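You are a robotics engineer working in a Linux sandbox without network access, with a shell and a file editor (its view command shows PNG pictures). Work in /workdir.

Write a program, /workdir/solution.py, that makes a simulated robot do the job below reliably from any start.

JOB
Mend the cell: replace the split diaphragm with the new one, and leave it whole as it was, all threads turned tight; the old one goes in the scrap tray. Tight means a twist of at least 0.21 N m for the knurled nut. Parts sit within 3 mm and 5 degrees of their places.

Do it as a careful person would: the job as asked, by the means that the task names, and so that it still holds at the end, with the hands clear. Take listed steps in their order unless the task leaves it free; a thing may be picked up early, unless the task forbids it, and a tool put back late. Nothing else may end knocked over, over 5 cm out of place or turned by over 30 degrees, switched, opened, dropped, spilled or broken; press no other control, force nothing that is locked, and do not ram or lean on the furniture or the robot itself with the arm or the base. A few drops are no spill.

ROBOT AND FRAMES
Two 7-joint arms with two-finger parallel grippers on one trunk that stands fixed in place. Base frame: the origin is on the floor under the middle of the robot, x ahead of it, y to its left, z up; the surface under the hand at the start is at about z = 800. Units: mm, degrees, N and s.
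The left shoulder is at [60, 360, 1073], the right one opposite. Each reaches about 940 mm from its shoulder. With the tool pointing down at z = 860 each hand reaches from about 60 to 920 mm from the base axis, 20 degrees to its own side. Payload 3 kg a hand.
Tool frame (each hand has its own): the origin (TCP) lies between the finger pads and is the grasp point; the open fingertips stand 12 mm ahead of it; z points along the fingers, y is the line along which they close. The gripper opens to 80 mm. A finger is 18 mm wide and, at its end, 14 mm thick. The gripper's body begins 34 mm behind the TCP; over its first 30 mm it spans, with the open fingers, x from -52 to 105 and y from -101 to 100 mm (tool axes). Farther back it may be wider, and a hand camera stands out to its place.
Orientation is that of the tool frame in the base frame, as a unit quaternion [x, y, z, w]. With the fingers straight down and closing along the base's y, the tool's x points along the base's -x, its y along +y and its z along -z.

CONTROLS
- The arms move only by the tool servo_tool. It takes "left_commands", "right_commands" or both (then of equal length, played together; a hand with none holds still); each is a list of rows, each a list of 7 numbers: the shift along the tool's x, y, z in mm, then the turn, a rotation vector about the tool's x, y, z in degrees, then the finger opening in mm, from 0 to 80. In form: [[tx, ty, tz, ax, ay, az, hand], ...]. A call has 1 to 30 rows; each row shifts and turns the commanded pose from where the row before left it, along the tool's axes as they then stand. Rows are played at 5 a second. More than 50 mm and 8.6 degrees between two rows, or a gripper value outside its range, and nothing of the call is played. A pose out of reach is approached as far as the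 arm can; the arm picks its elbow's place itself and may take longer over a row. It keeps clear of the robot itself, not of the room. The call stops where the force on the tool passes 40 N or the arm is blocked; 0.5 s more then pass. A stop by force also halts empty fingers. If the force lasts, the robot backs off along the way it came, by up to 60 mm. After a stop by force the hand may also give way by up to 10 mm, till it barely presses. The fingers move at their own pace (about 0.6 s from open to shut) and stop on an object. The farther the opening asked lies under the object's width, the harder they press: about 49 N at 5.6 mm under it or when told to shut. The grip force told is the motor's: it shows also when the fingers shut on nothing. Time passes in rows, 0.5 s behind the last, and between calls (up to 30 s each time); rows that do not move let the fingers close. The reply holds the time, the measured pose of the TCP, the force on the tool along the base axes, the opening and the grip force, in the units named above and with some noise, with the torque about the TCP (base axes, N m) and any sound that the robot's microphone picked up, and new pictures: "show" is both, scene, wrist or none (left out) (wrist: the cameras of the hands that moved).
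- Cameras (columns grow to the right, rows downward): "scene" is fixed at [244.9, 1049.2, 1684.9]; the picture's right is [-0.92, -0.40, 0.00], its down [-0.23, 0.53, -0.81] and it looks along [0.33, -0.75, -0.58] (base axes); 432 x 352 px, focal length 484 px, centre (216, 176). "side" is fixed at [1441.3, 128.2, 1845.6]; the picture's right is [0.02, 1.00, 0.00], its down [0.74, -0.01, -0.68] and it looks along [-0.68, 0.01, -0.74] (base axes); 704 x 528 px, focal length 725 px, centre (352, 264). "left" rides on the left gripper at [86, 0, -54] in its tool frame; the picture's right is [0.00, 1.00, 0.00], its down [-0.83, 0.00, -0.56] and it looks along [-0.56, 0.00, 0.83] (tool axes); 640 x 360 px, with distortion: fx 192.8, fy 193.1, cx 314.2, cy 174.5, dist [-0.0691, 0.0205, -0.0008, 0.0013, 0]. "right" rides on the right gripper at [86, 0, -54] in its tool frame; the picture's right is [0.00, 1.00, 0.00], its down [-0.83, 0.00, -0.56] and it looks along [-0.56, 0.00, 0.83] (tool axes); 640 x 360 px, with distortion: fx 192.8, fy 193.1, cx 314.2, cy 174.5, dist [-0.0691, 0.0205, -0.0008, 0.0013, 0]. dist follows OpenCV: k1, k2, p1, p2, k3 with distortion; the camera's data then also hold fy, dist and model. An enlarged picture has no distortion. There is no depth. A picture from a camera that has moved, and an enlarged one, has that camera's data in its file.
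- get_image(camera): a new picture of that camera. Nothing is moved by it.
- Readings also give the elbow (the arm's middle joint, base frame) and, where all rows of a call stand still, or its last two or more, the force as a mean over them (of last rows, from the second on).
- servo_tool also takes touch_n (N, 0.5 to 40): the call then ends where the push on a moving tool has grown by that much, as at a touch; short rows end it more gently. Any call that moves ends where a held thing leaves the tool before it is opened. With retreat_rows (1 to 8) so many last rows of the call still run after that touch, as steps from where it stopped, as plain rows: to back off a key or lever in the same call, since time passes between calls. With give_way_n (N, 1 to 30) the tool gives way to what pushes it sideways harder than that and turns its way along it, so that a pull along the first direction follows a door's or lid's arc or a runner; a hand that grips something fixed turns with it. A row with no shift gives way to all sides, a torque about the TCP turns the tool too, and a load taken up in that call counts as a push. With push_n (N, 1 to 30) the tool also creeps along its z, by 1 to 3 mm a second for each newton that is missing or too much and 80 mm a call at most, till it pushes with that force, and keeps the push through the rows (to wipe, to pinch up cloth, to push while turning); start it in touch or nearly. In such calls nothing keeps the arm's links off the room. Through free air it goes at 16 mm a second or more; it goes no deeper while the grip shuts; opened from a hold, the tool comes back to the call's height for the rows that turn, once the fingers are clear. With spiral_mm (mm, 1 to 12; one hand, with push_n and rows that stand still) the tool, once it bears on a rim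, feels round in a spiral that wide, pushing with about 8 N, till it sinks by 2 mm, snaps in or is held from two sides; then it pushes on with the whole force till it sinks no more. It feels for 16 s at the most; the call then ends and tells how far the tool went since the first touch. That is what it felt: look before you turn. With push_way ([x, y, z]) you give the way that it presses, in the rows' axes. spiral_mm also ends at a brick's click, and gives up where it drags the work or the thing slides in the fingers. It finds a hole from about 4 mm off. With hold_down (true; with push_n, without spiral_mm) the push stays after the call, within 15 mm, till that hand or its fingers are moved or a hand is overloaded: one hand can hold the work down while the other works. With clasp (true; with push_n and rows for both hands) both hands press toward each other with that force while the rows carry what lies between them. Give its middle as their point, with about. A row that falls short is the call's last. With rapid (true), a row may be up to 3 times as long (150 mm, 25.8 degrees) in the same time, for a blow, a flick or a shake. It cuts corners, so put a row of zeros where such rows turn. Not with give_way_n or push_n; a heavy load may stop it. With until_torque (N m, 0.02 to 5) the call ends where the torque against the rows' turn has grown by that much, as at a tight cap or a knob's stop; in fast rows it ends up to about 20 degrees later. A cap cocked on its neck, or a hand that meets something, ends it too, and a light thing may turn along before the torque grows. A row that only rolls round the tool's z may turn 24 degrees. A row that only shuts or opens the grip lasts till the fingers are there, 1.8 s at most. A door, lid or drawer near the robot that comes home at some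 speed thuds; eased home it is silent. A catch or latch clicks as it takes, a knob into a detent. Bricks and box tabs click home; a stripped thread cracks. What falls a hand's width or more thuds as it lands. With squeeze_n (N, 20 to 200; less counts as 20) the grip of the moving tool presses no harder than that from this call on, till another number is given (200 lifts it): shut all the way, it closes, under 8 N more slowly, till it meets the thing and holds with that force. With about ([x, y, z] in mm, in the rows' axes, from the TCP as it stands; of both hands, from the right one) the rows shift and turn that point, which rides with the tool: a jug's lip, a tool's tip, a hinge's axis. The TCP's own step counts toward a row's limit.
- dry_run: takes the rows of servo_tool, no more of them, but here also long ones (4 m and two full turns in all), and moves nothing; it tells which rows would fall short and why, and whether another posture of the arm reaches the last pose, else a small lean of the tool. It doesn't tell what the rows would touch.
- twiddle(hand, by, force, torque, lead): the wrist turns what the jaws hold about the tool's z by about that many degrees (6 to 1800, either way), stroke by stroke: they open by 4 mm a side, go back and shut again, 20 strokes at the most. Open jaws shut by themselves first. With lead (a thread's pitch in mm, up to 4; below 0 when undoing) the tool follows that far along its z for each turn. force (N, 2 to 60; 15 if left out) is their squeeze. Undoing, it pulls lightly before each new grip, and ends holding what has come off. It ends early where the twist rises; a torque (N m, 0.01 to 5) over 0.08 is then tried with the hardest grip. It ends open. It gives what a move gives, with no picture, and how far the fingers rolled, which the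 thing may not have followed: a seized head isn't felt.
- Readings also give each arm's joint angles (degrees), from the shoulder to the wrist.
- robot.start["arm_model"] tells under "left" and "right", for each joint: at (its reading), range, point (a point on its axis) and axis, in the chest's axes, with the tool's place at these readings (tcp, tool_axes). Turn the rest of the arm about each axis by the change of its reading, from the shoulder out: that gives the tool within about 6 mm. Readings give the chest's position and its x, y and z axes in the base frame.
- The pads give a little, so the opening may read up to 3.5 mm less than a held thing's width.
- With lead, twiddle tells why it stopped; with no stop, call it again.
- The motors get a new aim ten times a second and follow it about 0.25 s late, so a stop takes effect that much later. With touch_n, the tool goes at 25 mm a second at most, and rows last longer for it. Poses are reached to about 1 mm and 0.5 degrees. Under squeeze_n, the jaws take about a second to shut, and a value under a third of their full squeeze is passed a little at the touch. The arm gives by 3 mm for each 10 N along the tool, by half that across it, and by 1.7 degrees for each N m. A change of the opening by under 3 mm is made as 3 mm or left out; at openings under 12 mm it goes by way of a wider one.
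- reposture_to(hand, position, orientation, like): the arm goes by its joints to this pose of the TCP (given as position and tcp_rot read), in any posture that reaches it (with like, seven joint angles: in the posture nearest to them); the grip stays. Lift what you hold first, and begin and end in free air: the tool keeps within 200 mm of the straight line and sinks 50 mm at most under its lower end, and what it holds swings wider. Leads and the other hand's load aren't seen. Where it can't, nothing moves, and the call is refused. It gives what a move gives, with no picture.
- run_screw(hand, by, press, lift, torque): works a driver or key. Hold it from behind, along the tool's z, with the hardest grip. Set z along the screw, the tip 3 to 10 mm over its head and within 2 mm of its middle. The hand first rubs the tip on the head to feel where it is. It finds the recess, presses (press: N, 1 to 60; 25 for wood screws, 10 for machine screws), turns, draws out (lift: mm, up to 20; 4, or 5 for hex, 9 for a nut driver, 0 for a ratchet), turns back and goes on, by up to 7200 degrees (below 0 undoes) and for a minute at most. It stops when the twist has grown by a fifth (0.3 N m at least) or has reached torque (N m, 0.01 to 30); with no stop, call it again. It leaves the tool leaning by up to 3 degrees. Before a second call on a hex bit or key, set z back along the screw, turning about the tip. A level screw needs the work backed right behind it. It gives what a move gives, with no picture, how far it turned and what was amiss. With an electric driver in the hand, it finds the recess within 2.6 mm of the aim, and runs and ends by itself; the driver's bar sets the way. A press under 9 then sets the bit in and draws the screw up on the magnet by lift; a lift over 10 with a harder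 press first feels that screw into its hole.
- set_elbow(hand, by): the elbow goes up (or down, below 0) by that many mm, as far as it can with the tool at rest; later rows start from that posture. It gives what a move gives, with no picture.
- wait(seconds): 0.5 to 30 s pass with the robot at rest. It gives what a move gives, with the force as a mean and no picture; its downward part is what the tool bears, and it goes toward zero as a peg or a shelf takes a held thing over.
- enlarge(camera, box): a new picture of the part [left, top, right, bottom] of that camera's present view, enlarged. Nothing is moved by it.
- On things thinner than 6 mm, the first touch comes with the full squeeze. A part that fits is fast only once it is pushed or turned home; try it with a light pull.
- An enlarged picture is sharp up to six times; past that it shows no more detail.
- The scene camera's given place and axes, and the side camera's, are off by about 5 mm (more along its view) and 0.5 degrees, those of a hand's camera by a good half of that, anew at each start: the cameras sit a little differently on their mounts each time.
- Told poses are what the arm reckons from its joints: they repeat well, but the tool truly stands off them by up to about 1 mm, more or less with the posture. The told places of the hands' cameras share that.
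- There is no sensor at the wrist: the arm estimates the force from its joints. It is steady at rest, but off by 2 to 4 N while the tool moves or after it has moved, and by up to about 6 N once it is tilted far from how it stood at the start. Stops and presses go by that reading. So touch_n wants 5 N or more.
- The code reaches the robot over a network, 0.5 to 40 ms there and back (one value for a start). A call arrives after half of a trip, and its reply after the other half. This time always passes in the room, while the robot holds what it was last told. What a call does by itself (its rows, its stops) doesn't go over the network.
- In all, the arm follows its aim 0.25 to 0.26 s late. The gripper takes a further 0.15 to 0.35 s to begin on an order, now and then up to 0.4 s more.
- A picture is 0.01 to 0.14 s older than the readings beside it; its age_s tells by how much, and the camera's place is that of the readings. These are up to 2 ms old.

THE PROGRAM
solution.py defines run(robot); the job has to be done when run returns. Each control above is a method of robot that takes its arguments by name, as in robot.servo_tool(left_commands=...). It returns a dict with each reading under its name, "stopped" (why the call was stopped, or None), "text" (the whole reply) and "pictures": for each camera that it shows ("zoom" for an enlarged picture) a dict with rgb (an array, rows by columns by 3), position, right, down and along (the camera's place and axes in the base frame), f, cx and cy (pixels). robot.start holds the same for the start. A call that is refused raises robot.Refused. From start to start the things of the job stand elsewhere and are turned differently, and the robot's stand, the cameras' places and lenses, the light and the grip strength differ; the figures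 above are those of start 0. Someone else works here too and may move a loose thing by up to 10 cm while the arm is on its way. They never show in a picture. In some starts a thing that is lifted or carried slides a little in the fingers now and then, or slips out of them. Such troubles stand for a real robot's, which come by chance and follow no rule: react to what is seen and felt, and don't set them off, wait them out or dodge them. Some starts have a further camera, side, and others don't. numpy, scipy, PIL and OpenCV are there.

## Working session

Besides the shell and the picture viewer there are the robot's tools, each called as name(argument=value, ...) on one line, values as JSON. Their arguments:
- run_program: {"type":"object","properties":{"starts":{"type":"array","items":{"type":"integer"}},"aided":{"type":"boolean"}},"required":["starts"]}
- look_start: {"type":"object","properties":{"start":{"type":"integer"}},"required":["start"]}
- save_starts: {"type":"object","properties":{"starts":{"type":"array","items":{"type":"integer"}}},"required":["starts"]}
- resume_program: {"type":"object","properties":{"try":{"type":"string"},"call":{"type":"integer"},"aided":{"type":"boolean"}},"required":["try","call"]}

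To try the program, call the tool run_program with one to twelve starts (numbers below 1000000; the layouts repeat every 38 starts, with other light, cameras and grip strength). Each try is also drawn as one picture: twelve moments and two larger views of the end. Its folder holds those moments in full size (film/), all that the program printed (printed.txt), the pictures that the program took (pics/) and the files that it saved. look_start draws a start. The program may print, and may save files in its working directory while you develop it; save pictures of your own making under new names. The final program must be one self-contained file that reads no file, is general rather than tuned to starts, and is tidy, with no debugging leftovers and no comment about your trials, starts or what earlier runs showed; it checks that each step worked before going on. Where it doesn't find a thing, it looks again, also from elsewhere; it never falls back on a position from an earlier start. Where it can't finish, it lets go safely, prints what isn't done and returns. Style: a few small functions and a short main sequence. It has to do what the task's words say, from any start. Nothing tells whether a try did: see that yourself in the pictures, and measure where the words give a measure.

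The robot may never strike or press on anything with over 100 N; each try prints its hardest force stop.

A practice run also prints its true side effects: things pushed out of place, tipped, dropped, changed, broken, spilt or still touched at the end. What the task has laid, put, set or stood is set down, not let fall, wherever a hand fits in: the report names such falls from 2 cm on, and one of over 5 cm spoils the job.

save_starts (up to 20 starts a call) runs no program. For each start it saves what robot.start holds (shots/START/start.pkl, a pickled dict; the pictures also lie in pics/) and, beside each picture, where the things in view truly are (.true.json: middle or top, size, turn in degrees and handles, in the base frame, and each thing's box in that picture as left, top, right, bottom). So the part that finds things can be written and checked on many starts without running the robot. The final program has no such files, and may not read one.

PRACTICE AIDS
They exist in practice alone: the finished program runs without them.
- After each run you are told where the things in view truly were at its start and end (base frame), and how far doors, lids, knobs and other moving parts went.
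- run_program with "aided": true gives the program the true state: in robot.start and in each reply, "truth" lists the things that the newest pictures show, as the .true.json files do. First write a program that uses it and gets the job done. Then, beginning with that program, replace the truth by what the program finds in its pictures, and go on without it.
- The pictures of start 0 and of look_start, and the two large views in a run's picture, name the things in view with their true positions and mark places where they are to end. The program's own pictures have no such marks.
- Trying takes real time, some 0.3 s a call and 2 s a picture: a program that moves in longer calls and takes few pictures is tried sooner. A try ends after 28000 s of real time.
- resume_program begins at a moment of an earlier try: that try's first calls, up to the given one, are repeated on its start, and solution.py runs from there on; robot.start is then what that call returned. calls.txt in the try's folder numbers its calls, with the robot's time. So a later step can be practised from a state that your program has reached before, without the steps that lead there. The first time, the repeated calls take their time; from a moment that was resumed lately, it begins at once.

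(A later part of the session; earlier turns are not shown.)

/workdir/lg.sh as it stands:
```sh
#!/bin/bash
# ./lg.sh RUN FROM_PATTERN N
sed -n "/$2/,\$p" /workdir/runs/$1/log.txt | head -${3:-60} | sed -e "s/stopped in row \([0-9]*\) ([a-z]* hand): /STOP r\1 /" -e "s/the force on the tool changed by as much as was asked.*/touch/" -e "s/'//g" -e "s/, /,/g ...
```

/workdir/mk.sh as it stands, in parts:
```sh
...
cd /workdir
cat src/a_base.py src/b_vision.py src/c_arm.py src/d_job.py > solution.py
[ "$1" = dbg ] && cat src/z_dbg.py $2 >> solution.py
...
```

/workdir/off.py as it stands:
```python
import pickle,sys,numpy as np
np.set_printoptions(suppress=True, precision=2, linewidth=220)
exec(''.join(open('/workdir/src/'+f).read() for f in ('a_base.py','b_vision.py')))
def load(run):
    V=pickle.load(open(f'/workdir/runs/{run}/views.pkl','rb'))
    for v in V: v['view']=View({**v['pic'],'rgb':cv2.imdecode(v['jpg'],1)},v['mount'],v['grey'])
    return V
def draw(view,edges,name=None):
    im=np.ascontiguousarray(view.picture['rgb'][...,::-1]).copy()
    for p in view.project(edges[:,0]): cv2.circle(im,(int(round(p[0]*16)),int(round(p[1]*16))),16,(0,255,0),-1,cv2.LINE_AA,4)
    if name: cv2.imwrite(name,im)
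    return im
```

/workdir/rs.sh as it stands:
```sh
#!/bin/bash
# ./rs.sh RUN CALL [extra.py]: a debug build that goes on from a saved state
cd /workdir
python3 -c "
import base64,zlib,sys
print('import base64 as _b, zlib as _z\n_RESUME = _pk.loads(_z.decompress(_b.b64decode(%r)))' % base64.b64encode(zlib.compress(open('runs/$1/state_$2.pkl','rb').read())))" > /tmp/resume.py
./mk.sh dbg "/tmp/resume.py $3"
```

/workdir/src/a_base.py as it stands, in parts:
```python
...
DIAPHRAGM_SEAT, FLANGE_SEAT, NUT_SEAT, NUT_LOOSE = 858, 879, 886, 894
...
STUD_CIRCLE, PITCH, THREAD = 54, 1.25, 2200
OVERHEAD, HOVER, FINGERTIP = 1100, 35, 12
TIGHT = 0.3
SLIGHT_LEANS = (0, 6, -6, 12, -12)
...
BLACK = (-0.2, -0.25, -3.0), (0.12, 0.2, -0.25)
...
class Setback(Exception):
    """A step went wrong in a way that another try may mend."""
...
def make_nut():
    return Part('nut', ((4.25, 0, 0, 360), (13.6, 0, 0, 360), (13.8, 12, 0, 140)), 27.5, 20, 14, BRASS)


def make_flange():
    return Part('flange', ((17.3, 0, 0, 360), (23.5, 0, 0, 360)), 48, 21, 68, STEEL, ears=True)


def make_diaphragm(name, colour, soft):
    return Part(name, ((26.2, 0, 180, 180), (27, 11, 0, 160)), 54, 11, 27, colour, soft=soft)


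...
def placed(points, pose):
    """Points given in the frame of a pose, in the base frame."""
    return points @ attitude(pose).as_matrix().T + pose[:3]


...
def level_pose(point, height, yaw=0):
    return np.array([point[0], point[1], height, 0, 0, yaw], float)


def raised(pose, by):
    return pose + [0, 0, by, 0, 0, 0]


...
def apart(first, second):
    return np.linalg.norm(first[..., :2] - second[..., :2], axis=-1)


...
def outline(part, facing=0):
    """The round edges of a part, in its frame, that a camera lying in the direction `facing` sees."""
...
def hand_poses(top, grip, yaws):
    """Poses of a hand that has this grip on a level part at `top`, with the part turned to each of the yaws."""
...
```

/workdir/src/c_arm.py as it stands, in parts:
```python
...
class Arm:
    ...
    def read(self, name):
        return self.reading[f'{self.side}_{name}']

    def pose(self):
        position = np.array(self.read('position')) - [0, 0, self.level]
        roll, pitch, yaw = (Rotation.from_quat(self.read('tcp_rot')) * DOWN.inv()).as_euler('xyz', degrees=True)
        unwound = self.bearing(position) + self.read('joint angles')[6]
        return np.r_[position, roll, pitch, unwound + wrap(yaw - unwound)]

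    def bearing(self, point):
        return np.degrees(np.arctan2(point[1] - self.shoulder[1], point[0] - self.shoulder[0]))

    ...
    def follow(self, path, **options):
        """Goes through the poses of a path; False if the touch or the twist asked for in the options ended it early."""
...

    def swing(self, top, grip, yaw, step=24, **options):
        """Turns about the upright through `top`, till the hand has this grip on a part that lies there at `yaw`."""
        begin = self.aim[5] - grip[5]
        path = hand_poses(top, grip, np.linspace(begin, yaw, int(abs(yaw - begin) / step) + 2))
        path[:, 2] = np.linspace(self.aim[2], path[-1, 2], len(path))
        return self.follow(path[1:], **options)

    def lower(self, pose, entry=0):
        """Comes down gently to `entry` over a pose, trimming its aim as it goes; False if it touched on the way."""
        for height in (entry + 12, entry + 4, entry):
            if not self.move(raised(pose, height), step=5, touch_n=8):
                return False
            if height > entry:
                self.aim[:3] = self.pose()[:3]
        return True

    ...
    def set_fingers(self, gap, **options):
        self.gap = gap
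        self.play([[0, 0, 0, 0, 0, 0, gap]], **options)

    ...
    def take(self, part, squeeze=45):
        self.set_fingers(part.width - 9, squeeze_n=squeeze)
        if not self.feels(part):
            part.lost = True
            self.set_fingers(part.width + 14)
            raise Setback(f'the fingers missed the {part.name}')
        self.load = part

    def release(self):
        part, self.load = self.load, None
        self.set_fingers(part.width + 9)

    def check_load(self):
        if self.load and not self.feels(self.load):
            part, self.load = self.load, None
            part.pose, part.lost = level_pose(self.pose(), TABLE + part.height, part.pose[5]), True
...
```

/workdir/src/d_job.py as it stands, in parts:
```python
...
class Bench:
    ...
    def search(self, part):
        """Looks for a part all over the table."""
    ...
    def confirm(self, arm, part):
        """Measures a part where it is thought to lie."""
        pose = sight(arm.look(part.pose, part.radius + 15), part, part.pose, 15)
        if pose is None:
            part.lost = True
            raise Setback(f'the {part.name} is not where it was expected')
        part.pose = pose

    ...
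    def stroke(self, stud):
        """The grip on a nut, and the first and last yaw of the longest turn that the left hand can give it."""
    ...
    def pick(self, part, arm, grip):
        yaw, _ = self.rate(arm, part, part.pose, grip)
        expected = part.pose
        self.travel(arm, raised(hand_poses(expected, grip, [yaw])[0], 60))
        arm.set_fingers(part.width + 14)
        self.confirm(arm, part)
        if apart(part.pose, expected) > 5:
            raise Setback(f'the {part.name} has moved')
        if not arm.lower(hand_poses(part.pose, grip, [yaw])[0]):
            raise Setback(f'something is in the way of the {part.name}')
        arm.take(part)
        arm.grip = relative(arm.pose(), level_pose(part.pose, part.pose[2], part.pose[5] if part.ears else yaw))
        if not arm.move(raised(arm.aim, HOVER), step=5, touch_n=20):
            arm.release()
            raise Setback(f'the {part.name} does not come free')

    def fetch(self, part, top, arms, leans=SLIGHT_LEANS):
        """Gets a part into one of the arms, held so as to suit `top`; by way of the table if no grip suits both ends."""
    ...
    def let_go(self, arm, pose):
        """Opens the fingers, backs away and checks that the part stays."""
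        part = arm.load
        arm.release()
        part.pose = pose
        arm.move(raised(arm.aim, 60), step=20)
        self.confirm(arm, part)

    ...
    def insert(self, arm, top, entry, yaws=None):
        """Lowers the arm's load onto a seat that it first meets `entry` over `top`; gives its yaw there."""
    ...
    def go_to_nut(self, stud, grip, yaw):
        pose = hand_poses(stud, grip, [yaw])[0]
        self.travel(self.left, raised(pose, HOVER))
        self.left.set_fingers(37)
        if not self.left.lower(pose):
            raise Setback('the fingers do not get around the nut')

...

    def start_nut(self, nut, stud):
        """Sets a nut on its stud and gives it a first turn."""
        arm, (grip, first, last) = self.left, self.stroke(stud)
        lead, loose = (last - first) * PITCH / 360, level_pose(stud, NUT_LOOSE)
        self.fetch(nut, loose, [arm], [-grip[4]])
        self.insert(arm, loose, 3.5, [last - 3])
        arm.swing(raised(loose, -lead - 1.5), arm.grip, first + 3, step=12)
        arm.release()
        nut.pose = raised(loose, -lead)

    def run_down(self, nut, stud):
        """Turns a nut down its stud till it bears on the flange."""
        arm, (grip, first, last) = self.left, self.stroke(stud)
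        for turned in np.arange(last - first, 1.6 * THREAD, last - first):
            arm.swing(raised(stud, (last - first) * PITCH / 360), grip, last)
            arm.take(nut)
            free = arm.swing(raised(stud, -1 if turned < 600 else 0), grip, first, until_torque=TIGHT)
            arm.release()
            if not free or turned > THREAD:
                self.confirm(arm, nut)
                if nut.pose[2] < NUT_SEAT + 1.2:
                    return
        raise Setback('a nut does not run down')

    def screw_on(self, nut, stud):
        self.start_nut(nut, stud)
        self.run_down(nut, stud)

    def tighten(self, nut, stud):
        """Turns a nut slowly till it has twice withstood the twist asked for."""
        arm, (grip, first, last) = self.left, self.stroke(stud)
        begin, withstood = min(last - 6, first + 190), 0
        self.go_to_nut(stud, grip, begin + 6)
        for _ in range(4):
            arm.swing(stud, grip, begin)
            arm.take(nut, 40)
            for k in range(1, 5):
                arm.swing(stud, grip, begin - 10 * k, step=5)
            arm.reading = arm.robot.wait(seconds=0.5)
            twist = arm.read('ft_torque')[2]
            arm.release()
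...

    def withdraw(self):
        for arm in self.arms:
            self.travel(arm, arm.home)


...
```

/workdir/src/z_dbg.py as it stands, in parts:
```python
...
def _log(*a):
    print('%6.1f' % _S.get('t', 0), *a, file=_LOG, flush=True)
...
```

```bash
cd /workdir && ./lg.sh 014_start0 "= screw a nut" 100 250
```

```text
 0.0 ===== screw a nut on call 230
 411.7 #231 l 11 {} p [638.6,304.2,883.9] F [-0.5,-1.1,-0.6] T [0.05,-0.19,-0.21] o 57.5 0.1 j [15,21,-10,121,6,39,-10] 
 412.8 #232 l 1 {} p [638.5,304.2,884.0] F [-0.6,-1.1,-0.8] T [0.05,-0.22,-0.2] o 41.5 0.1 j [15,21,-10,121,6,39,-10] 
 412.8 SIGHT #233 nut near [638.86 304.68 819.95 -11.45] -> OK [638.98 304.63 820.03 0.07 0.04 -11.45] q 0.88 [(knurled n,[639.0,305.0,810.0],0,-129.0)]
 415.5 #234 l 11 {touch_n: 8} p [638.2,304.4,835.9] F [-0.8,0.1,0.5] T [0.03,-0.08,-0.17] o 41.5 0.1 j [14,27,-9,120,7,33,-11] 
 416.6 #235 l 3 {touch_n: 8} p [639.3,305.2,827.4] F [-0.2,-0.1,0.3] T [-0.08,-0.12,-0.09] o 41.5 0.1 j [14,28,-8,120,8,32,-11] 
 417.6 #236 l 2 {touch_n: 8} p [638.6,303.7,823.3] F [-0.5,0.5,1.0] T [-0.12,-0.07,-0.15] o 41.5 0.1 j [14,28,-8,120,8,32,-11] 
 418.6 #237 l 1 {squeeze_n: 45} p [638.6,303.7,823.3] F [-0.5,0.5,1.0] T [-0.13,-0.07,-0.18] o 26.9 41.2 j [14,28,-8,120,8,32,-11] 
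 421.0 #238 l 9 {touch_n: 20} p [638.7,303.3,858.3] F [-0.6,-0.2,-0.9] T [0.12,-0.05,-0.11] o 26.9 41.2 j [15,24,-9,121,6,36,-10] 
 423.9 #239 l 12 {rapid: True} p [784.0,151.1,931.4] F [-0.6,-0.9,-0.2] T [0.08,-0.01,-0.07] o 26.9 41.1 j [29,48,-19,69,15,66,80] 
 423.9 SIGHT #240 nut near [782.94 151.53 929. 70.93] -> OK [784.13 151.54 928.32 -0.02 -0.23 70.93] q 0.98 [(knurled n,[784.0,152.0,918.0],0,-47.0)]
 425.5 #241 l 5 {touch_n: 8} p [782.9,151.3,913.8] F [-0.7,-1.2,-0.1] T [0.09,-0.13,-0.17] o 26.9 41.3 j [29,49,-19,70,15,64,80] 
 426.6 #242 l 3 {touch_n: 8} p [783.1,151.2,906.4] F [-1.3,-1.1,-0.2] T [0.09,-0.24,-0.04] o 26.9 40.8 j [29,49,-18,71,15,63,80] 
 427.5 #243 l 2 {touch_n: 8} p [783.1,151.2,903.0] F [-1.0,-0.7,-0.4] T [0.0,-0.22,-0.15] o 26.9 40.6 j [29,49,-18,71,15,62,80] 
 429.4 #244 l 7 {touch_n: 8} p [783.0,150.8,897.0] F [-0.5,-0.7,0.1] T [0.11,-0.22,-0.18] o 26.8 40.9 j [29,50,-18,71,15,62,80] STOP r7 touch
 434.5 #245 l 23 {rapid: True} p [783.0,151.4,895.8] F [-0.2,0.0,2.3] T [-0.04,-0.16,-0.2] o 26.1 47.7 j [-3,52,28,71,-25,63,-171] 
 435.6 #246 l 1 {} p [784.0,151.8,894.2] F [0.0,-1.1,-0.6] T [-0.06,-0.2,-0.21] o 36.1 0.0 j [-3,52,28,71,-25,63,-172] 
 438.5 #247 l 12 {rapid: True} p [783.2,151.6,893.1] F [-1.5,-1.2,-0.3] T [0.17,-0.26,-0.28] o 36.1 0.1 j [29,50,-19,71,16,61,83] 
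 440.1 #248 l 1 {squeeze_n: 45} p [783.1,151.0,893.6] F [-3.6,-0.4,-0.3] T [0.16,-0.21,-0.26] o 27.1 44.4 j [29,50,-19,71,16,61,83] 
 443.0 #249 l 12 {until_torque: 0.3} p [783.1,151.9,893.3] F [-1.0,-0.2,0.5] T [-0.06,-0.17,0.03] o 27.1 44.4 j [10,49,9,72,-8,60,-60] STOP r8 the torque grew by the amount asked; the commanded pose is n 
 443.9 #250 l 1 {} p [783.0,151.8,893.1] F [-1.3,-1.1,-0.2] T [-0.08,-0.16,-0.02] o 37.1 0.0 j [10,49,9,72,-8,60,-60] 
 443.9 SIGHT #251 nut near [782.94 151.53 893.04 0. ] -> OK [783.04 151.51 892.04 -0.25 -0.03 -0. ] q 0.92 [(knurled n,[783.0,152.0,882.0],0,-102.0)]
 445.8 #252 l 7 {} p [783.0,152.2,895.1] F [-0.2,-1.5,0.4] T [0.21,-0.05,-0.1] o 37.1 0.1 j [28,49,-17,72,15,61,84] 
 446.9 #253 l 1 {squeeze_n: 45} p [783.0,151.4,894.2] F [0.3,-2.0,0.4] T [0.2,-0.07,-0.05] o 26.2 39.7 j [27,50,-17,72,14,61,83] 
 449.9 #254 l 12 {until_torque: 0.3} p [783.1,151.5,893.3] F [-0.7,-0.8,2.2] T [0.06,0.06,-0.26] o 26.2 39.4 j [-4,53,30,71,-27,63,-174] 
 451.0 #255 l 1 {} p [783.1,151.3,892.1] F [-0.4,-1.2,0.5] T [0.15,-0.04,-0.27] o 36.2 0.1 j [-4,53,30,71,-27,63,-174] 
 454.0 #256 l 12 {} p [783.4,151.5,895.3] F [-0.5,-0.9,-0.3] T [0.13,-0.04,-0.25] o 36.2 0.0 j [28,50,-17,72,15,61,84] 
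 455.1 #257 l 1 {squeeze_n: 45} p [783.3,151.8,895.4] F [-0.5,-1.1,2.0] T [0.14,-0.07,-0.19] o 26.9 43.3 j [28,50,-17,72,15,61,83] 
 458.4 #258 l 12 {until_torque: 0.3} p [783.0,151.6,894.4] F [-0.7,-1.5,1.9] T [0.21,-0.29,-0.24] o 26.9 43.0 j [-4,53,30,71,-27,63,-174] 
 459.3 #259 l 1 {} p [782.7,151.6,892.8] F [-0.8,-1.5,-0.9] T [0.14,-0.26,-0.13] o 37.0 0.1 j [-4,53,30,71,-27,63,-174] 
 462.4 #260 l 12 {} p [782.7,151.6,894.0] F [-2.0,-1.3,-0.6] T [0.2,-0.31,-0.29] o 37.0 0.0 j [28,50,-17,72,15,61,83] 
 463.4 #261 l 1 {squeeze_n: 45} p [782.9,151.4,894.1] F [-0.5,-1.7,-0.3] T [0.23,-0.3,-0.26] o 27.1 39.9 j [28,50,-17,72,15,61,83] 
 464.9 #262 l 12 {until_torque: 0.3} p [782.8,151.6,893.9] F [-0.6,0.1,-0.7] T [0.07,-0.15,-0.2] o 27.1 39.7 j [19,48,-4,72,3,60,15] STOP r5 the torque grew by the amount asked; the commanded pose is n 
 465.8 #263 l 1 {} p [782.7,151.4,893.9] F [-0.9,-1.1,-0.7] T [0.11,-0.14,-0.2] o 37.1 0.0 j [19,48,-4,72,3,60,15] 
 465.8 SIGHT #264 nut near [783.04 151.51 892.04 -0. ] -> OK [782.71 151.48 890.01 0.14 0.11 -0. ] q 0.83 [(knurled n,[783.0,152.0,880.0],0,-13.0)]
 467.1 #265 l 4 {} p [782.5,151.9,894.0] F [-1.2,-1.0,-0.2] T [0.11,-0.14,-0.22] o 37.1 0.1 j [27,49,-16,72,14,61,84] 
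 468.2 #266 l 1 {squeeze_n: 45} p [783.0,151.6,894.0] F [-1.3,-1.3,0.0] T [0.02,-0.18,-0.21] o 27.1 44.6 j [27,49,-16,72,14,61,83] 
 471.4 #267 l 12 {until_torque: 0.3} p [783.0,151.5,893.5] F [-0.4,-1.2,-0.5] T [0.15,-0.01,-0.22] o 27.1 43.8 j [0,51,24,71,-21,62,-132] STOP r11 the torque grew by the amount asked; the commanded pose is 
 472.6 #268 l 1 {} p [783.0,151.4,893.5] F [-0.2,-1.3,-0.7] T [0.14,-0.03,-0.26] o 37.1 0.1 j [0,51,24,71,-21,62,-132] 
 472.6 SIGHT #269 nut near [782.71 151.48 890.01 -0. ] -> OK [783.29 151.77 889.64 0.04 0.02 -0. ] q 0.89 [(knurled n,[783.0,152.0,879.0],0,116.0)]
 475.1 #270 l 10 {} p [783.2,151.2,894.6] F [-0.4,-1.2,0.0] T [0.02,-0.2,-0.2] o 37.1 0.0 j [26,49,-15,72,13,61,85] 
 476.2 #271 l 1 {squeeze_n: 45} p [782.9,151.2,894.5] F [-0.7,-0.9,0.1] T [-0.01,-0.17,-0.13] o 26.5 41.6 j [26,49,-15,72,13,61,84] 
 479.1 #272 l 12 {until_torque: 0.3} p [783.3,151.6,893.6] F [-1.4,-0.4,0.0] T [0.24,-0.23,-0.13] o 26.2 39.9 j [-5,53,32,71,-28,64,-173] 
 480.2 #273 l 1 {} p [783.4,151.5,893.7] F [-1.0,-0.4,0.2] T [0.23,-0.21,-0.1] o 36.2 0.0 j [-5,53,32,71,-28,64,-173] 
 483.1 #274 l 12 {} p [782.8,150.8,894.3] F [-0.3,-2.2,-0.5] T [0.23,-0.09,-0.26] o 36.2 0.0 j [26,49,-14,71,12,61,85] 
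 484.2 #275 l 1 {squeeze_n: 45} p [783.3,151.6,894.4] F [-0.2,-1.6,0.3] T [0.19,-0.17,-0.2] o 26.8 42.5 j [26,49,-14,71,12,61,84] 
 487.9 #276 l 12 {until_torque: 0.3} p [782.8,151.7,893.4] F [-1.3,-1.5,-1.3] T [0.27,-0.13,-0.17] o 26.8 42.1 j [-5,53,32,71,-29,64,-173] 
 488.8 #277 l 1 {} p [782.8,151.7,893.5] F [-1.0,-1.9,-1.1] T [0.32,-0.15,-0.21] o 36.9 0.2 j [-5,53,32,71,-29,64,-173] 
 491.7 #278 l 12 {} p [783.3,151.2,894.8] F [-1.8,-1.5,-0.2] T [0.17,-0.21,-0.21] o 36.9 0.2 j [25,49,-14,71,12,61,85] 
 492.8 #279 l 1 {squeeze_n: 45} p [783.2,151.2,894.7] F [-1.7,-1.6,0.1] T [0.29,-0.19,-0.29] o 26.8 39.0 j [25,49,-14,71,12,61,85] 
 494.9 #280 l 12 {until_torque: 0.3} p [783.0,151.5,894.4] F [-0.2,-0.2,-0.5] T [0.09,-0.16,-0.09] o 26.8 38.6 j [15,48,2,72,-2,60,-9] STOP r6 the torque grew by the amount asked; the commanded pose is n 
 495.8 #281 l 1 {} p [782.9,151.4,894.3] F [-0.5,-1.2,-0.4] T [0.11,-0.21,-0.13] o 36.9 0.1 j [15,48,2,72,-2,60,-9] 
 495.8 SIGHT #282 nut near [783.29 151.77 889.64 -0. ] -> OK [782.94 151.4 886.9 -0.03 0.05 -0. ] q 0.84 [(knurled n,[783.0,152.0,877.0],0,178.0)]
 495.8 ===== screw a nut on call 282
 498.8 #283 l 12 {} p [586.7,255.3,883.5] F [-1.0,-1.0,-0.7] T [0.26,-0.3,-0.15] o 36.9 0.1 j [11,15,0,130,1,35,-1] 
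 499.9 #284 l 1 {} p [586.6,255.3,883.6] F [-1.0,-1.3,-0.7] T [0.28,-0.32,-0.13] o 41.8 0.1 j [11,15,0,130,1,35,-1] 
 499.9 SIGHT #285 nut near [586.99 254.55 820.1 -11.25] -> OK [586.99 254.49 819.86 -0.03 0.1 -11.25] q 0.91 [(knurled n,[587.0,255.0,810.0],0,-129.0)]
 502.7 #286 l 11 {touch_n: 8} p [586.9,255.0,835.3] F [-0.9,-0.8,-0.1] T [0.06,-0.14,-0.05] o 41.8 0.0 j [11,21,0,130,1,29,-1] 
 503.8 #287 l 3 {touch_n: 8} p [587.1,254.0,827.3] F [-1.1,-0.6,-0.2] T [-0.02,-0.18,-0.1] o 41.8 0.1 j [11,22,0,130,1,28,-1] 
 504.7 #288 l 2 {touch_n: 8} p [586.6,255.1,823.8] F [-1.0,-0.8,-0.2] T [-0.1,-0.25,-0.2] o 41.8 0.1 j [11,23,0,130,1,28,-1] 
 505.8 #289 l 1 {squeeze_n: 45} p [586.7,255.0,823.8] F [-0.9,-0.8,-0.2] T [-0.08,-0.23,-0.21] o 26.9 40.0 j [11,23,0,130,1,28,-1] 
 508.1 #290 l 9 {touch_n: 20} p [586.5,254.7,858.5] F [-1.2,-1.0,-2.2] T [0.16,-0.21,-0.2] o 26.9 39.7 j [11,18,0,130,1,32,-1] 
 510.9 #291 l 11 {rapid: True} p [704.7,201.9,932.5] F [-0.9,-0.6,-1.0] T [-0.12,-0.12,-0.15] o 26.9 39.7 j [22,29,-9,100,5,52,84] 
 510.9 SIGHT #292 nut near [704.68 202.75 929. 73.31] -> OK [704.64 202.7 928.45 0.1 -0.18 73.31] q 0.94 [(knurled n,[705.0,203.0,919.0],0,-45.0)]
 512.5 #293 l 5 {touch_n: 8} p [704.6,202.1,915.5] F [-0.7,-0.3,-0.6] T [0.07,-0.08,-0.25] o 26.9 40.3 j [22,30,-9,100,6,50,83] 
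 513.6 #294 l 3 {touch_n: 8} p [705.5,201.9,907.4] F [-1.0,-0.7,-1.1] T [0.01,-0.04,-0.23] o 26.9 40.3 j [22,31,-9,100,6,49,83] 
 514.5 #295 l 2 {touch_n: 8} p [704.6,201.4,903.8] F [-1.1,-0.6,-0.5] T [0.08,-0.19,-0.23] o 26.9 39.4 j [22,31,-9,101,6,48,83] 
 516.4 #296 l 7 {touch_n: 8} p [704.5,201.8,897.4] F [-1.2,-1.0,0.1] T [0.15,-0.16,-0.27] o 26.6 48.6 j [22,32,-9,101,6,48,83] STOP r7 touch
 521.5 #297 l 23 {rapid: True} p [705.6,202.0,896.6] F [-2.4,-0.2,2.1] T [0.04,-0.33,-0.22] o 26.1 45.9 j [-19,38,38,99,-29,52,-166] 
 522.6 #298 l 1 {} p [705.6,202.2,894.4] F [-1.0,-1.8,-0.7] T [0.18,-0.28,-0.27] o 36.1 0.1 j [-19,39,38,99,-29,52,-166] 
 525.7 #299 l 12 {rapid: True} p [705.4,202.8,893.7] F [-0.9,-1.5,0.0] T [0.04,-0.17,-0.14] o 36.1 0.1 j [23,32,-10,100,7,48,86] 
 526.8 #300 l 1 {squeeze_n: 45} p [704.9,202.5,893.8] F [-3.4,-1.0,0.5] T [0.12,-0.09,-0.15] o 27.1 43.7 j [23,32,-10,100,7,48,85] 
 530.1 #301 l 12 {until_torque: 0.3} p [704.9,202.6,892.9] F [-2.9,0.1,3.1] T [0.0,-0.26,-0.06] o 27.1 44.0 j [-19,39,38,100,-29,52,-169] 
 531.6 #302 l 1 {} p [704.9,202.6,892.9] F [-1.0,-1.5,-0.8] T [0.02,-0.29,-0.09] o 37.1 0.0 j [-19,39,38,100,-29,52,-169] 
 532.8 #303 l 12 {} p [704.5,202.5,891.6] F [-1.1,-1.7,0.1] T [0.17,-0.3,-0.11] o 37.1 0.1 j [-12,36,30,100,-22,50,-126] STOP r4 the force on the tool passed its limit at 52 N (the readings [stops so far: 1,the hardest at 52 N]
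 532.8 SETBACK the left arm was stopped on its way
 536.0 #304 l 13 {rapid: True} p [704.2,202.4,956.3] F [-0.3,-1.8,0.0] T [0.28,-0.05,-0.26] o 37.1 0.1 j [2,27,13,99,-8,55,-19] [stops so far: 1,the hardest at 52 N]
 537.1 #305 l 1 {} p [704.2,202.4,956.3] F [-0.5,-1.9,0.1] T [0.29,-0.07,-0.24] o 41.1 0.1 j [2,27,13,99,-8,55,-19] [stops so far: 1,the hardest at 52 N]
 537.1 SIGHT #306 nut near [704.68 202.75 893.04 0. ] -> OK [704.66 202.58 891.96 0.13 0.05 -0. ] q 0.90 [(knurled n,[705.0,203.0,882.0],0,138.0)]
 539.9 #307 l 11 {touch_n: 8} p [704.8,202.6,907.5] F [-1.3,-2.0,0.5] T [0.13,-0.23,-0.07] o 41.1 0.1 j [3,31,12,100,-9,50,-19] [stops so far: 1,the hardest at 52 N]
 541.0 #308 l 3 {touch_n: 8} p [704.6,202.8,899.8] F [-1.1,-2.1,0.0] T [0.13,-0.23,-0.13] o 41.1 0.0 j [3,32,12,100,-9,49,-19] [stops so far: 1,the hardest at 52 N]
 541.9 #309 l 2 {touch_n: 8} p [704.1,202.1,895.0] F [-0.9,-2.0,-1.1] T [0.17,-0.06,-0.19] o 41.1 0.0 j [3,32,12,100,-9,48,-18] [stops so far: 1,the hardest at 52 N]
 543.2 #310 l 1 {squeeze_n: 45} p [704.2,203.0,895.2] F [0.3,-0.1,-1.2] T [0.25,-0.17,-0.15] o 26.2 39.6 j [3,32,12,100,-9,48,-18] [stops so far: 1,the hardest at 52 N]
 544.6 #311 l 9 {touch_n: 20} p [703.6,203.5,897.9] F [-3.4,0.6,0.8] T [0.35,-0.11,-0.26] o 25.9 38.4 j [3,32,12,101,-9,49,-19] STOP r4 touch
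 546.1 #312 l 1 {} p [703.6,203.4,897.8] F [-0.8,-2.5,-2.2] T [0.3,-0.23,-0.2] o 36.9 0.1 j [3,32,12,100,-9,49,-19] [stops so far: 1,the hardest at 52 N]
 546.1 SETBACK the nut does not come free
 548.1 #313 l 7 {} p [705.5,202.2,954.2] F [-1.0,-0.9,-1.3] T [0.25,-0.19,-0.22] o 36.9 0.1 j [2,28,13,99,-8,55,-20] [stops so far: 1,the hardest at 52 N]
 549.0 #314 l 1 {} p [705.5,202.3,954.3] F [-0.7,-1.1,-1.4] T [0.25,-0.13,-0.27] o 41.8 0.1 j [2,27,13,99,-7,54,-20] [stops so far: 1,the hardest at 52 N]
 549.0 SIGHT #315 nut near [704.66 202.58 891.96 -0. ] -> OK [704.71 202.65 891.75 -0.05 0.14 -0. ] q 0.90 [(knurled n,[705.0,203.0,882.0],0,142.0)]
 551.8 #316 l 11 {touch_n: 8} p [704.9,201.8,905.6] F [-0.1,-0.4,0.1] T [0.22,-0.02,-0.37] o 41.8 0.0 j [3,31,12,100,-8,49,-19] [stops so far: 1,the hardest at 52 N]
 552.9 #317 l 3 {touch_n: 8} p [704.7,202.9,899.8] F [-0.1,-0.9,0.4] T [0.27,-0.01,-0.27] o 41.8 0.1 j [3,32,12,101,-8,48,-19] [stops so far: 1,the hardest at 52 N]
 553.8 #318 l 2 {touch_n: 8} p [705.3,202.0,895.0] F [-0.7,-0.9,0.0] T [0.17,-0.01,-0.25] o 41.8 0.1 j [3,32,12,101,-8,48,-19] [stops so far: 1,the hardest at 52 N]
 554.9 #319 l 1 {squeeze_n: 45} p [705.5,202.2,895.1] F [-0.5,-0.8,-0.4] T [0.18,0.01,-0.27] o 26.1 48.7 j [3,32,12,101,-8,48,-19] [stops so far: 1,the hardest at 52 N]
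 556.1 #320 l 9 {touch_n: 20} p [705.4,202.4,895.6] F [-0.6,-0.9,-0.7] T [0.23,0.07,-0.28] o 26.1 48.2 j [3,32,12,100,-8,48,-19] STOP r4 touch
 557.0 #321 l 1 {} p [705.4,202.5,895.7] F [-0.4,-0.8,-0.6] T [0.23,0.03,-0.3] o 36.1 0.1 j [3,32,12,100,-8,48,-19] [stops so far: 1,the hardest at 52 N]
 557.0 SETBACK the nut does not come free
 559.0 #322 l 7 {} p [705.2,202.3,955.2] F [-0.2,-0.7,-0.4] T [0.23,-0.12,-0.25] o 36.1 0.1 j [3,27,13,99,-7,55,-19] [stops so far: 1,the hardest at 52 N]
 560.1 #323 l 1 {} p [705.2,202.3,955.1] F [-0.3,-0.7,-0.4] T [0.23,-0.14,-0.25] o 41.1 0.0 j [3,27,13,99,-7,55,-19] [stops so far: 1,the hardest at 52 N]
 560.1 SIGHT #324 nut near [704.71 202.65 891.75 -0. ] -> OK [704.52 202.52 891.86 0.12 0.03 -0. ] q 0.92 [(knurled n,[705.0,203.0,882.0],0,142.0)]
 562.9 #325 l 11 {touch_n: 8} p [704.7,202.6,907.2] F [0.1,-2.2,-0.1] T [0.37,-0.14,-0.15] o 41.1 0.1 j [3,31,12,100,-8,49,-19] [stops so far: 1,the hardest at 52 N]
```

```bash
cd /workdir && python3 - <<'E'
def sub(f,a,b,n=1):
    s=open(f).read(); assert s.count(a)>=1,(f,a); open(f,'w').write(s.replace(a,b) if n==0 else s.replace(a,b,n))
A,B,C,D='src/a_base.py','src/b_vision.py','src/c_arm.py','src/d_job.py'
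s=open(C).read()
i,j=s.index('    def swing('),s.index('    def lower(')
s=s[:i]+'''    def swing(self, top, grip, yaw, step=24, hop=0):
        """Turns about the upright through `top`, till the hand has this grip on a part that lies there at `yaw`."""
        begin = self.aim[5] - grip[5]
        path = hand_poses(top, grip, np.linspace(begin, yaw, int(abs(yaw - begin) / step) + 2))
        path[:, 2] = np.linspace(self.aim[2], path[-1, 2], len(path))
        self.follow([*raised(path, hop), path[-1]] if hop else path[1:])

'''+s[j:]
open(C,'w').write(s)
sub(C,'''            raise Setback(f'the fingers missed the {part.name}')
        self.load = part

    def release(self):
        part, self.load = self.load, None
        self.set_fingers(part.width + 9)
''','''            raise Setback(f'the fingers missed the {part.name}')
        self.load = part

    def release(self):
        """Opens the fingers; gives the twist that they were bearing."""
        part, self.load = self.load, None
        twist = self.read('ft_torque')[2]
        self.set_fingers(part.width + 9)
        return twist - self.read('ft_torque')[2]
''')
s=open(D).read()
i,j=s.index('    def start_nut('),s.index('    def withdraw(')
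s=s[:i]+'''    def start_nut(self, nut, stud):
        """Sets a nut on its stud and gives it a first turn."""
        arm, (grip, first, last) = self.left, self.stroke(stud)
        loose = level_pose(stud, NUT_LOOSE)
        self.fetch(nut, loose, [arm], [-grip[4]])
        self.insert(arm, loose, 3.5, [last - 3])
        arm.swing(raised(loose, -(last - first) * PITCH / 360 - 1.5), arm.grip, first + 3, step=12)
        self.let_go(arm, loose)

    def screw_on(self, nut, stud):
        """Turns a nut down its stud, in a light grip, till it bears on the flange."""
        arm, (grip, first, last) = self.left, self.stroke(stud)
        if nut.lost:
            self.search(nut)
        if arm.load or apart(nut.pose, stud) > 2:
            self.start_nut(nut, stud)
        lead = (last - first) * PITCH / 360
        self.go_to_nut(raised(stud, lead + 1), grip, last)
        for turned in np.arange(last - first, 1.5 * THREAD, last - first):
            arm.take(nut, 25)
            arm.swing(stud, grip, first)
            if arm.release() > 0.13 or turned > THREAD - 200:
                self.confirm(arm, nut)
                if nut.pose[2] < NUT_SEAT + 0.8:
                    return
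            arm.swing(raised(stud, lead + (turned < 600)), grip, last, hop=4)
        raise Setback('a nut does not run down')

    def tighten(self, nut, stud):
        """Turns a nut slowly, in a firm grip, till it has twice withstood more than the twist asked for."""
        arm, (grip, first, last) = self.left, self.stroke(stud)
        begin, withstood = min(last, first + 190), 0
        self.go_to_nut(stud, grip, begin)
        for _ in range(12):
            arm.take(nut, 40)
            arm.swing(stud, grip, begin - 45, step=6)
            twist = arm.release()
            _log('TWIST %.2f' % twist); self.confirm(arm, nut)
            withstood += twist > TIGHT
            if withstood == 2:
                return
            arm.swing(stud, grip, begin, hop=4)
        raise Setback('a nut does not come tight')

'''+s[j:]
open(D,'w').write(s)
sub(D,"            arm.release()\n            arm.swing(stud, grip, first)\n","            arm.release()\n            arm.swing(stud, grip, first, hop=4)\n")
sub(A,"TIGHT = 0.3","TIGHT = 0.26")
E
./rs.sh 013_start0 230
```

```text
1050 solution.py
```

resume_program(try="013_start0", call=230, aided=true)

```text
start 0: the program ran to its end; ended at 622 s after 201 calls; force stops 0; side effects: none; picture: runs/015_start0/film.png
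truly, at the start (base frame, mm): new diaphragm middle [762.0, 31.0, 805.0], turned 168.0 degrees; clamp flange middle [742.0, 154.0, 869.0], turned -93.0 degrees; knurled nut middle [783.0, 152.0, 876.0], turned -93.0 degrees; knurled nut middle [700.0, 109.0, 876.0], turned -93.0 degrees; knurled nut middle [705.0, 203.0, 876.0], turned -93.0 degrees; split diaphragm middle [729.0, 155.0, 852.0], turned -93.0 degrees; scrap tray top [590.0, -39.0, 803.0], turned 157.0 degrees; scrap tray middle [590.0, -39.0, 815.0], turned 157.0 degrees
truly, at the end (base frame, mm): new diaphragm middle [729.0, 155.0, 852.0], turned -108.0 degrees; clamp flange middle [743.0, 154.0, 869.0], turned -93.0 degrees; knurled nut middle [783.0, 152.0, 876.0], turned -48.0 degrees; knurled nut middle [709.0, 305.0, 810.0], turned -163.0 degrees; knurled nut middle [587.0, 255.0, 810.0], turned -129.0 degrees; split diaphragm middle [592.0, -39.0, 809.0], turned -148.0 degrees; scrap tray top [591.0, -39.0, 803.0], turned 157.0 degrees; retest tray middle [624.0, -486.0, 817.0], turned -95.0 degrees
Trying again: the nut is not where it was expected.
Trying again: the nut is nowhere to be seen.
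Trying again: the nut is nowhere to be seen.
Trying again: the nut is nowhere to be seen.
Not done: screw a nut on, and all steps after it (the nut is nowhere to be seen).
```

```bash
cd /workdir && ./lg.sh 015_start0 "= screw a nut" 66 220 | tail -52; cat > vw.py <<'E'
# python3 vw.py RUN n1 n2 ... : montage of saved views with the best fit drawn
exec(open('/workdir/off.py').read())
V=load(sys.argv[1]); ims=[]
mk={'nut':make_nut(),'flange':make_flange()}
for v in V:
    if str(v['n']) in sys.argv[2:]:
        view=v['view']; e=[np.zeros((0,2,3))]
        for name,near,a,k,r,best in v['sights']:
            p=best[0]; part=mk.get(name) or make_diaphragm(name,BLACK,False)
            e.append(placed(outline(part,np.degrees(np.arctan2(*(view.eye-p[:3])[1::-1]))-p[5])*[1,k.get('oval',1),1],p))
        e=np.vstack(e); im=draw(view,e) if len(e) else np.ascontiguousarray(view.picture['rgb'][...,::-1])
        im=cv2.resize(im,(640,360)); cv2.putText(im,str(v['n']),(5,20),0,0.7,(0,255,255),2); ims.append(im)
c=min(len(ims),2 if len(ims)<5 else 3)
while len(ims)%c: ims.append(ims[0]*0)
cv2.imwrite('/tmp/m.png',np.vstack([np.hstack(ims[i:i+c]) for i in range(0,len(ims),c)]))
E
```

```text
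 429.6 #244 l 7 {touch_n: 8} p [783.3,151.4,896.9] F [-0.8,-0.8,0.7] T [0.14,-0.18,0.0] o 26.7 40.7 j [28,50,-18,71,16,62,80] STOP r7 touch
 434.7 #245 l 23 {rapid: True} p [783.6,151.2,896.1] F [-1.3,-1.9,3.0] T [0.02,-0.22,-0.09] o 26.1 47.6 j [-2,52,28,70,-25,64,-172] 
 435.6 #246 l 1 {} p [783.4,151.9,894.4] F [-0.8,-0.6,-0.7] T [-0.02,-0.18,-0.07] o 36.1 0.1 j [-2,52,28,70,-25,63,-172] 
 437.1 #247 l 5 {} p [784.0,151.8,954.3] F [-0.3,-0.5,-0.4] T [0.08,-0.14,-0.25] o 36.1 0.1 j [-3,48,29,68,-23,69,-173] 
 437.1 SIGHT #248 nut near [782.94 151.53 894. 0. ] -> OK [782.75 151.37 893.1 0.04 0.09 -0. ] q 0.87 [(knurled n,[783.0,152.0,883.0],0,52.0)]
 441.9 #249 l 21 {rapid: True} p [782.6,151.6,930.5] F [-0.2,0.2,-0.3] T [0.2,-0.05,-0.15] o 36.1 0.1 j [27,47,-16,70,13,64,84] 
 442.6 #250 l 1 {} p [782.5,151.6,930.5] F [-0.1,0.4,-0.1] T [0.19,-0.06,-0.15] o 36.1 0.1 j [27,47,-16,70,13,64,84] 
 444.3 #251 l 6 {touch_n: 8} p [782.5,151.7,907.0] F [-0.4,0.3,0.1] T [0.09,-0.11,0.01] o 36.1 0.2 j [27,48,-16,71,14,62,84] 
 445.4 #252 l 3 {touch_n: 8} p [783.1,151.1,899.2] F [-0.6,-0.6,0.6] T [0.07,-0.16,-0.14] o 36.1 0.1 j [27,49,-16,71,14,62,84] 
 446.3 #253 l 2 {touch_n: 8} p [783.2,151.2,895.0] F [-0.2,-1.0,0.6] T [0.09,-0.11,-0.13] o 36.1 0.1 j [26,49,-15,71,14,61,84] 
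 448.0 #254 l 1 {squeeze_n: 25} p [783.2,151.2,895.0] F [-0.1,-1.1,0.4] T [0.09,-0.09,-0.12] o 27.3 22.5 j [26,49,-15,71,14,61,84] 
 450.9 #255 l 12 {} p [783.2,151.4,894.0] F [0.6,-1.1,2.9] T [0.13,-0.28,-0.12] o 27.3 23.2 j [-5,53,31,71,-28,63,-174] 
 452.0 #256 l 1 {} p [782.7,152.1,892.4] F [-1.4,-1.7,-0.3] T [0.07,-0.32,-0.12] o 36.3 0.1 j [-5,53,31,71,-28,63,-174] 
 455.3 #257 l 14 {} p [782.6,151.7,894.7] F [-0.5,-1.2,0.3] T [0.12,-0.03,-0.12] o 36.3 0.0 j [26,49,-14,72,12,60,84] 
 456.6 #258 l 1 {squeeze_n: 25} p [783.1,151.6,894.9] F [-0.1,-1.2,0.2] T [0.07,-0.04,-0.18] o 27.2 23.1 j [26,49,-14,72,12,61,84] 
 460.1 #259 l 12 {} p [783.2,151.7,893.7] F [-0.6,-1.1,2.9] T [0.32,-0.25,-0.05] o 26.3 23.5 j [-5,54,32,70,-28,64,-173] 
 461.2 #260 l 1 {} p [782.4,151.5,892.3] F [-0.8,-1.0,0.7] T [0.3,-0.21,-0.05] o 36.3 0.1 j [-5,54,32,71,-28,64,-173] 
 464.5 #261 l 14 {} p [782.5,151.4,894.7] F [-0.9,-0.8,-0.1] T [0.18,-0.16,-0.03] o 36.3 0.1 j [25,49,-13,72,12,60,84] 
 465.8 #262 l 1 {squeeze_n: 25} p [783.0,151.4,895.0] F [-0.6,-0.6,-0.3] T [0.16,-0.12,-0.04] o 27.3 22.3 j [25,49,-13,72,12,60,84] 
 468.8 #263 l 12 {} p [783.1,151.5,894.2] F [-1.6,-0.4,3.6] T [0.12,-0.3,-0.06] o 27.3 22.9 j [-5,53,31,71,-27,63,-174] 
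 470.2 #264 l 1 {} p [783.1,151.6,892.4] F [-0.4,-0.7,0.4] T [0.14,-0.28,-0.03] o 36.3 0.1 j [-5,53,31,71,-27,63,-174] 
 473.6 #265 l 14 {} p [782.1,151.1,894.1] F [-0.9,-0.1,-0.4] T [0.05,-0.13,-0.13] o 36.3 0.1 j [26,49,-14,72,13,60,84] 
 475.1 #266 l 1 {squeeze_n: 25} p [783.2,151.5,893.3] F [-0.6,-0.6,-0.6] T [0.08,-0.1,-0.22] o 27.3 23.4 j [26,49,-14,72,13,61,84] 
 477.9 #267 l 12 {} p [783.0,151.5,892.5] F [-1.0,-0.2,-0.4] T [0.24,-0.24,-0.2] o 27.1 22.4 j [-5,54,32,70,-28,64,-173] 
 479.1 #268 l 1 {} p [783.0,151.4,892.5] F [-0.9,-0.7,-0.3] T [0.17,-0.23,-0.24] o 37.1 0.0 j [-5,54,32,71,-28,64,-173] 
 482.4 #269 l 14 {} p [782.6,151.7,893.4] F [-0.5,-1.1,-1.0] T [0.08,-0.1,-0.02] o 37.1 0.1 j [25,49,-14,72,12,60,85] 
 483.7 #270 l 1 {squeeze_n: 25} p [782.9,151.2,893.8] F [-0.6,-1.6,-0.9] T [0.16,-0.11,-0.04] o 26.3 23.4 j [25,49,-13,72,12,60,85] 
 486.6 #271 l 12 {} p [783.1,151.2,892.9] F [0.2,-1.7,-0.2] T [0.18,-0.26,-0.34] o 26.3 24.1 j [-5,54,33,70,-29,64,-173] 
 487.7 #272 l 1 {} p [783.0,151.2,893.0] F [-0.9,-1.2,-0.3] T [0.18,-0.25,-0.31] o 36.3 0.0 j [-5,54,33,70,-29,64,-173] 
 491.0 #273 l 14 {} p [782.5,151.3,893.9] F [-1.0,0.1,-0.3] T [0.05,-0.26,-0.11] o 36.3 0.2 j [25,49,-13,72,12,60,85] 
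 492.5 #274 l 1 {squeeze_n: 25} p [783.1,151.6,894.0] F [-0.1,-0.8,0.2] T [0.09,-0.23,-0.03] o 27.1 22.3 j [25,49,-13,72,12,60,85] 
 495.4 #275 l 12 {} p [782.9,151.6,893.3] F [-1.8,-1.5,1.3] T [0.18,-0.27,-0.31] o 26.9 21.8 j [-6,54,33,71,-29,64,-173] 
 496.3 #276 l 1 {} p [783.1,151.8,891.8] F [-0.9,-0.8,-0.7] T [0.18,-0.22,-0.31] o 37.0 0.2 j [-6,54,33,71,-29,64,-173] 
 499.7 #277 l 14 {} p [782.7,151.6,893.8] F [-1.0,-0.7,-0.5] T [0.21,-0.11,-0.17] o 37.0 0.1 j [25,49,-13,72,11,61,85] 
 501.2 #278 l 1 {squeeze_n: 25} p [783.0,151.4,893.6] F [-0.8,-1.0,-1.0] T [0.23,-0.08,-0.2] o 27.1 21.9 j [25,49,-13,72,11,60,85] 
 504.8 #279 l 12 {} p [782.7,151.8,892.9] F [-2.3,-1.0,-0.4] T [0.23,-0.17,-0.01] o 26.8 25.9 j [-6,54,33,70,-29,64,-172] 
 505.9 #280 l 1 {} p [782.7,151.8,892.9] F [-1.3,-1.0,-0.3] T [0.23,-0.21,-0.21] o 36.9 0.1 j [-6,54,33,70,-29,64,-172] 
 505.9 SIGHT #281 nut near [782.75 151.37 893.1 -0. ] -> NONE [787.77 149.55 889.5 -0.28 -0.75 -0. ] q 0.49 [(knurled n,[783.0,152.0,876.0],0,-48.0)]
 505.9 SETBACK the nut is not where it was expected
 507.8 #282 l 1 {} p [782.7,151.9,892.9] F [-1.1,-1.6,-0.6] T [0.28,-0.19,-0.21] o 80.0 0.0 j [-6,54,33,70,-29,64,-172] 
 509.1 #283 set_elbow l p [782.6,151.1,892.6] F [-2.2,-1.9,-1.0] T [0.28,-0.25,-0.05] j [11,49,7,71,-6,60,-183]
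 514.0 #284 l 22 {rapid: True} p [681.8,151.9,1100.3] F [-0.6,-1.4,-0.6] T [0.1,-0.05,-0.29] o 80.0 0.0 j [34,19,-19,90,6,72,15] 
 514.0 SIGHT #286 nut near [830.75 151.37 820. 0. ] -> NONE [831.94 154.66 820.7 0.06 -0.11 0. ] q 0.28 []
 514.0 SIGHT #287 nut near [799.25 224.87 820. 0. ] -> NONE [797.78 224.44 820.06 -0.08 0.09 0. ] q 0.35 []
 514.0 SIGHT #288 nut near [661.25 232.37 820. 0. ] -> NONE [660.59 232.38 819.72 -0.02 -0.21 -0. ] q 0.32 []
 516.9 #289 l 9 {} p [563.5,71.6,1100.5] F [-0.4,-1.2,-0.8] T [0.26,-0.12,-0.21] o 80.0 0.1 j [43,5,-14,108,1,67,29] 
 516.9 SIGHT #291 nut near [859.25 172.37 820. 0. ] -> NONE [858.81 172.84 819.84 0.11 0. 0. ] q 0.30 []
 516.9 SIGHT #292 nut near [658.25 230.87 820. 0. ] -> NONE [657.19 229.59 819.94 -0.06 0.22 -0. ] q 0.34 []
 516.9 SIGHT #293 nut near [797.75 223.37 820. 0. ] -> NONE [797.18 222.94 819.43 -0.01 0.1 -0. ] q 0.32 []
 520.0 #294 l 10 {} p [753.1,53.3,1099.8] F [-1.1,-0.8,-0.5] T [0.01,-0.1,-0.23] o 80.0 0.1 j [31,47,-15,45,11,90,20] 
 520.0 SIGHT #296 nut near [800.75 221.87 820. 0. ] -> NONE [798.71 220.03 820.19 -0.04 -0.12 0. ] q 0.31 []
 520.0 SIGHT #297 nut near [793.25 73.37 820. 0. ] -> NONE [792.2 74.53 820.01 0.07 -0.08 0. ] q 0.35 []
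```

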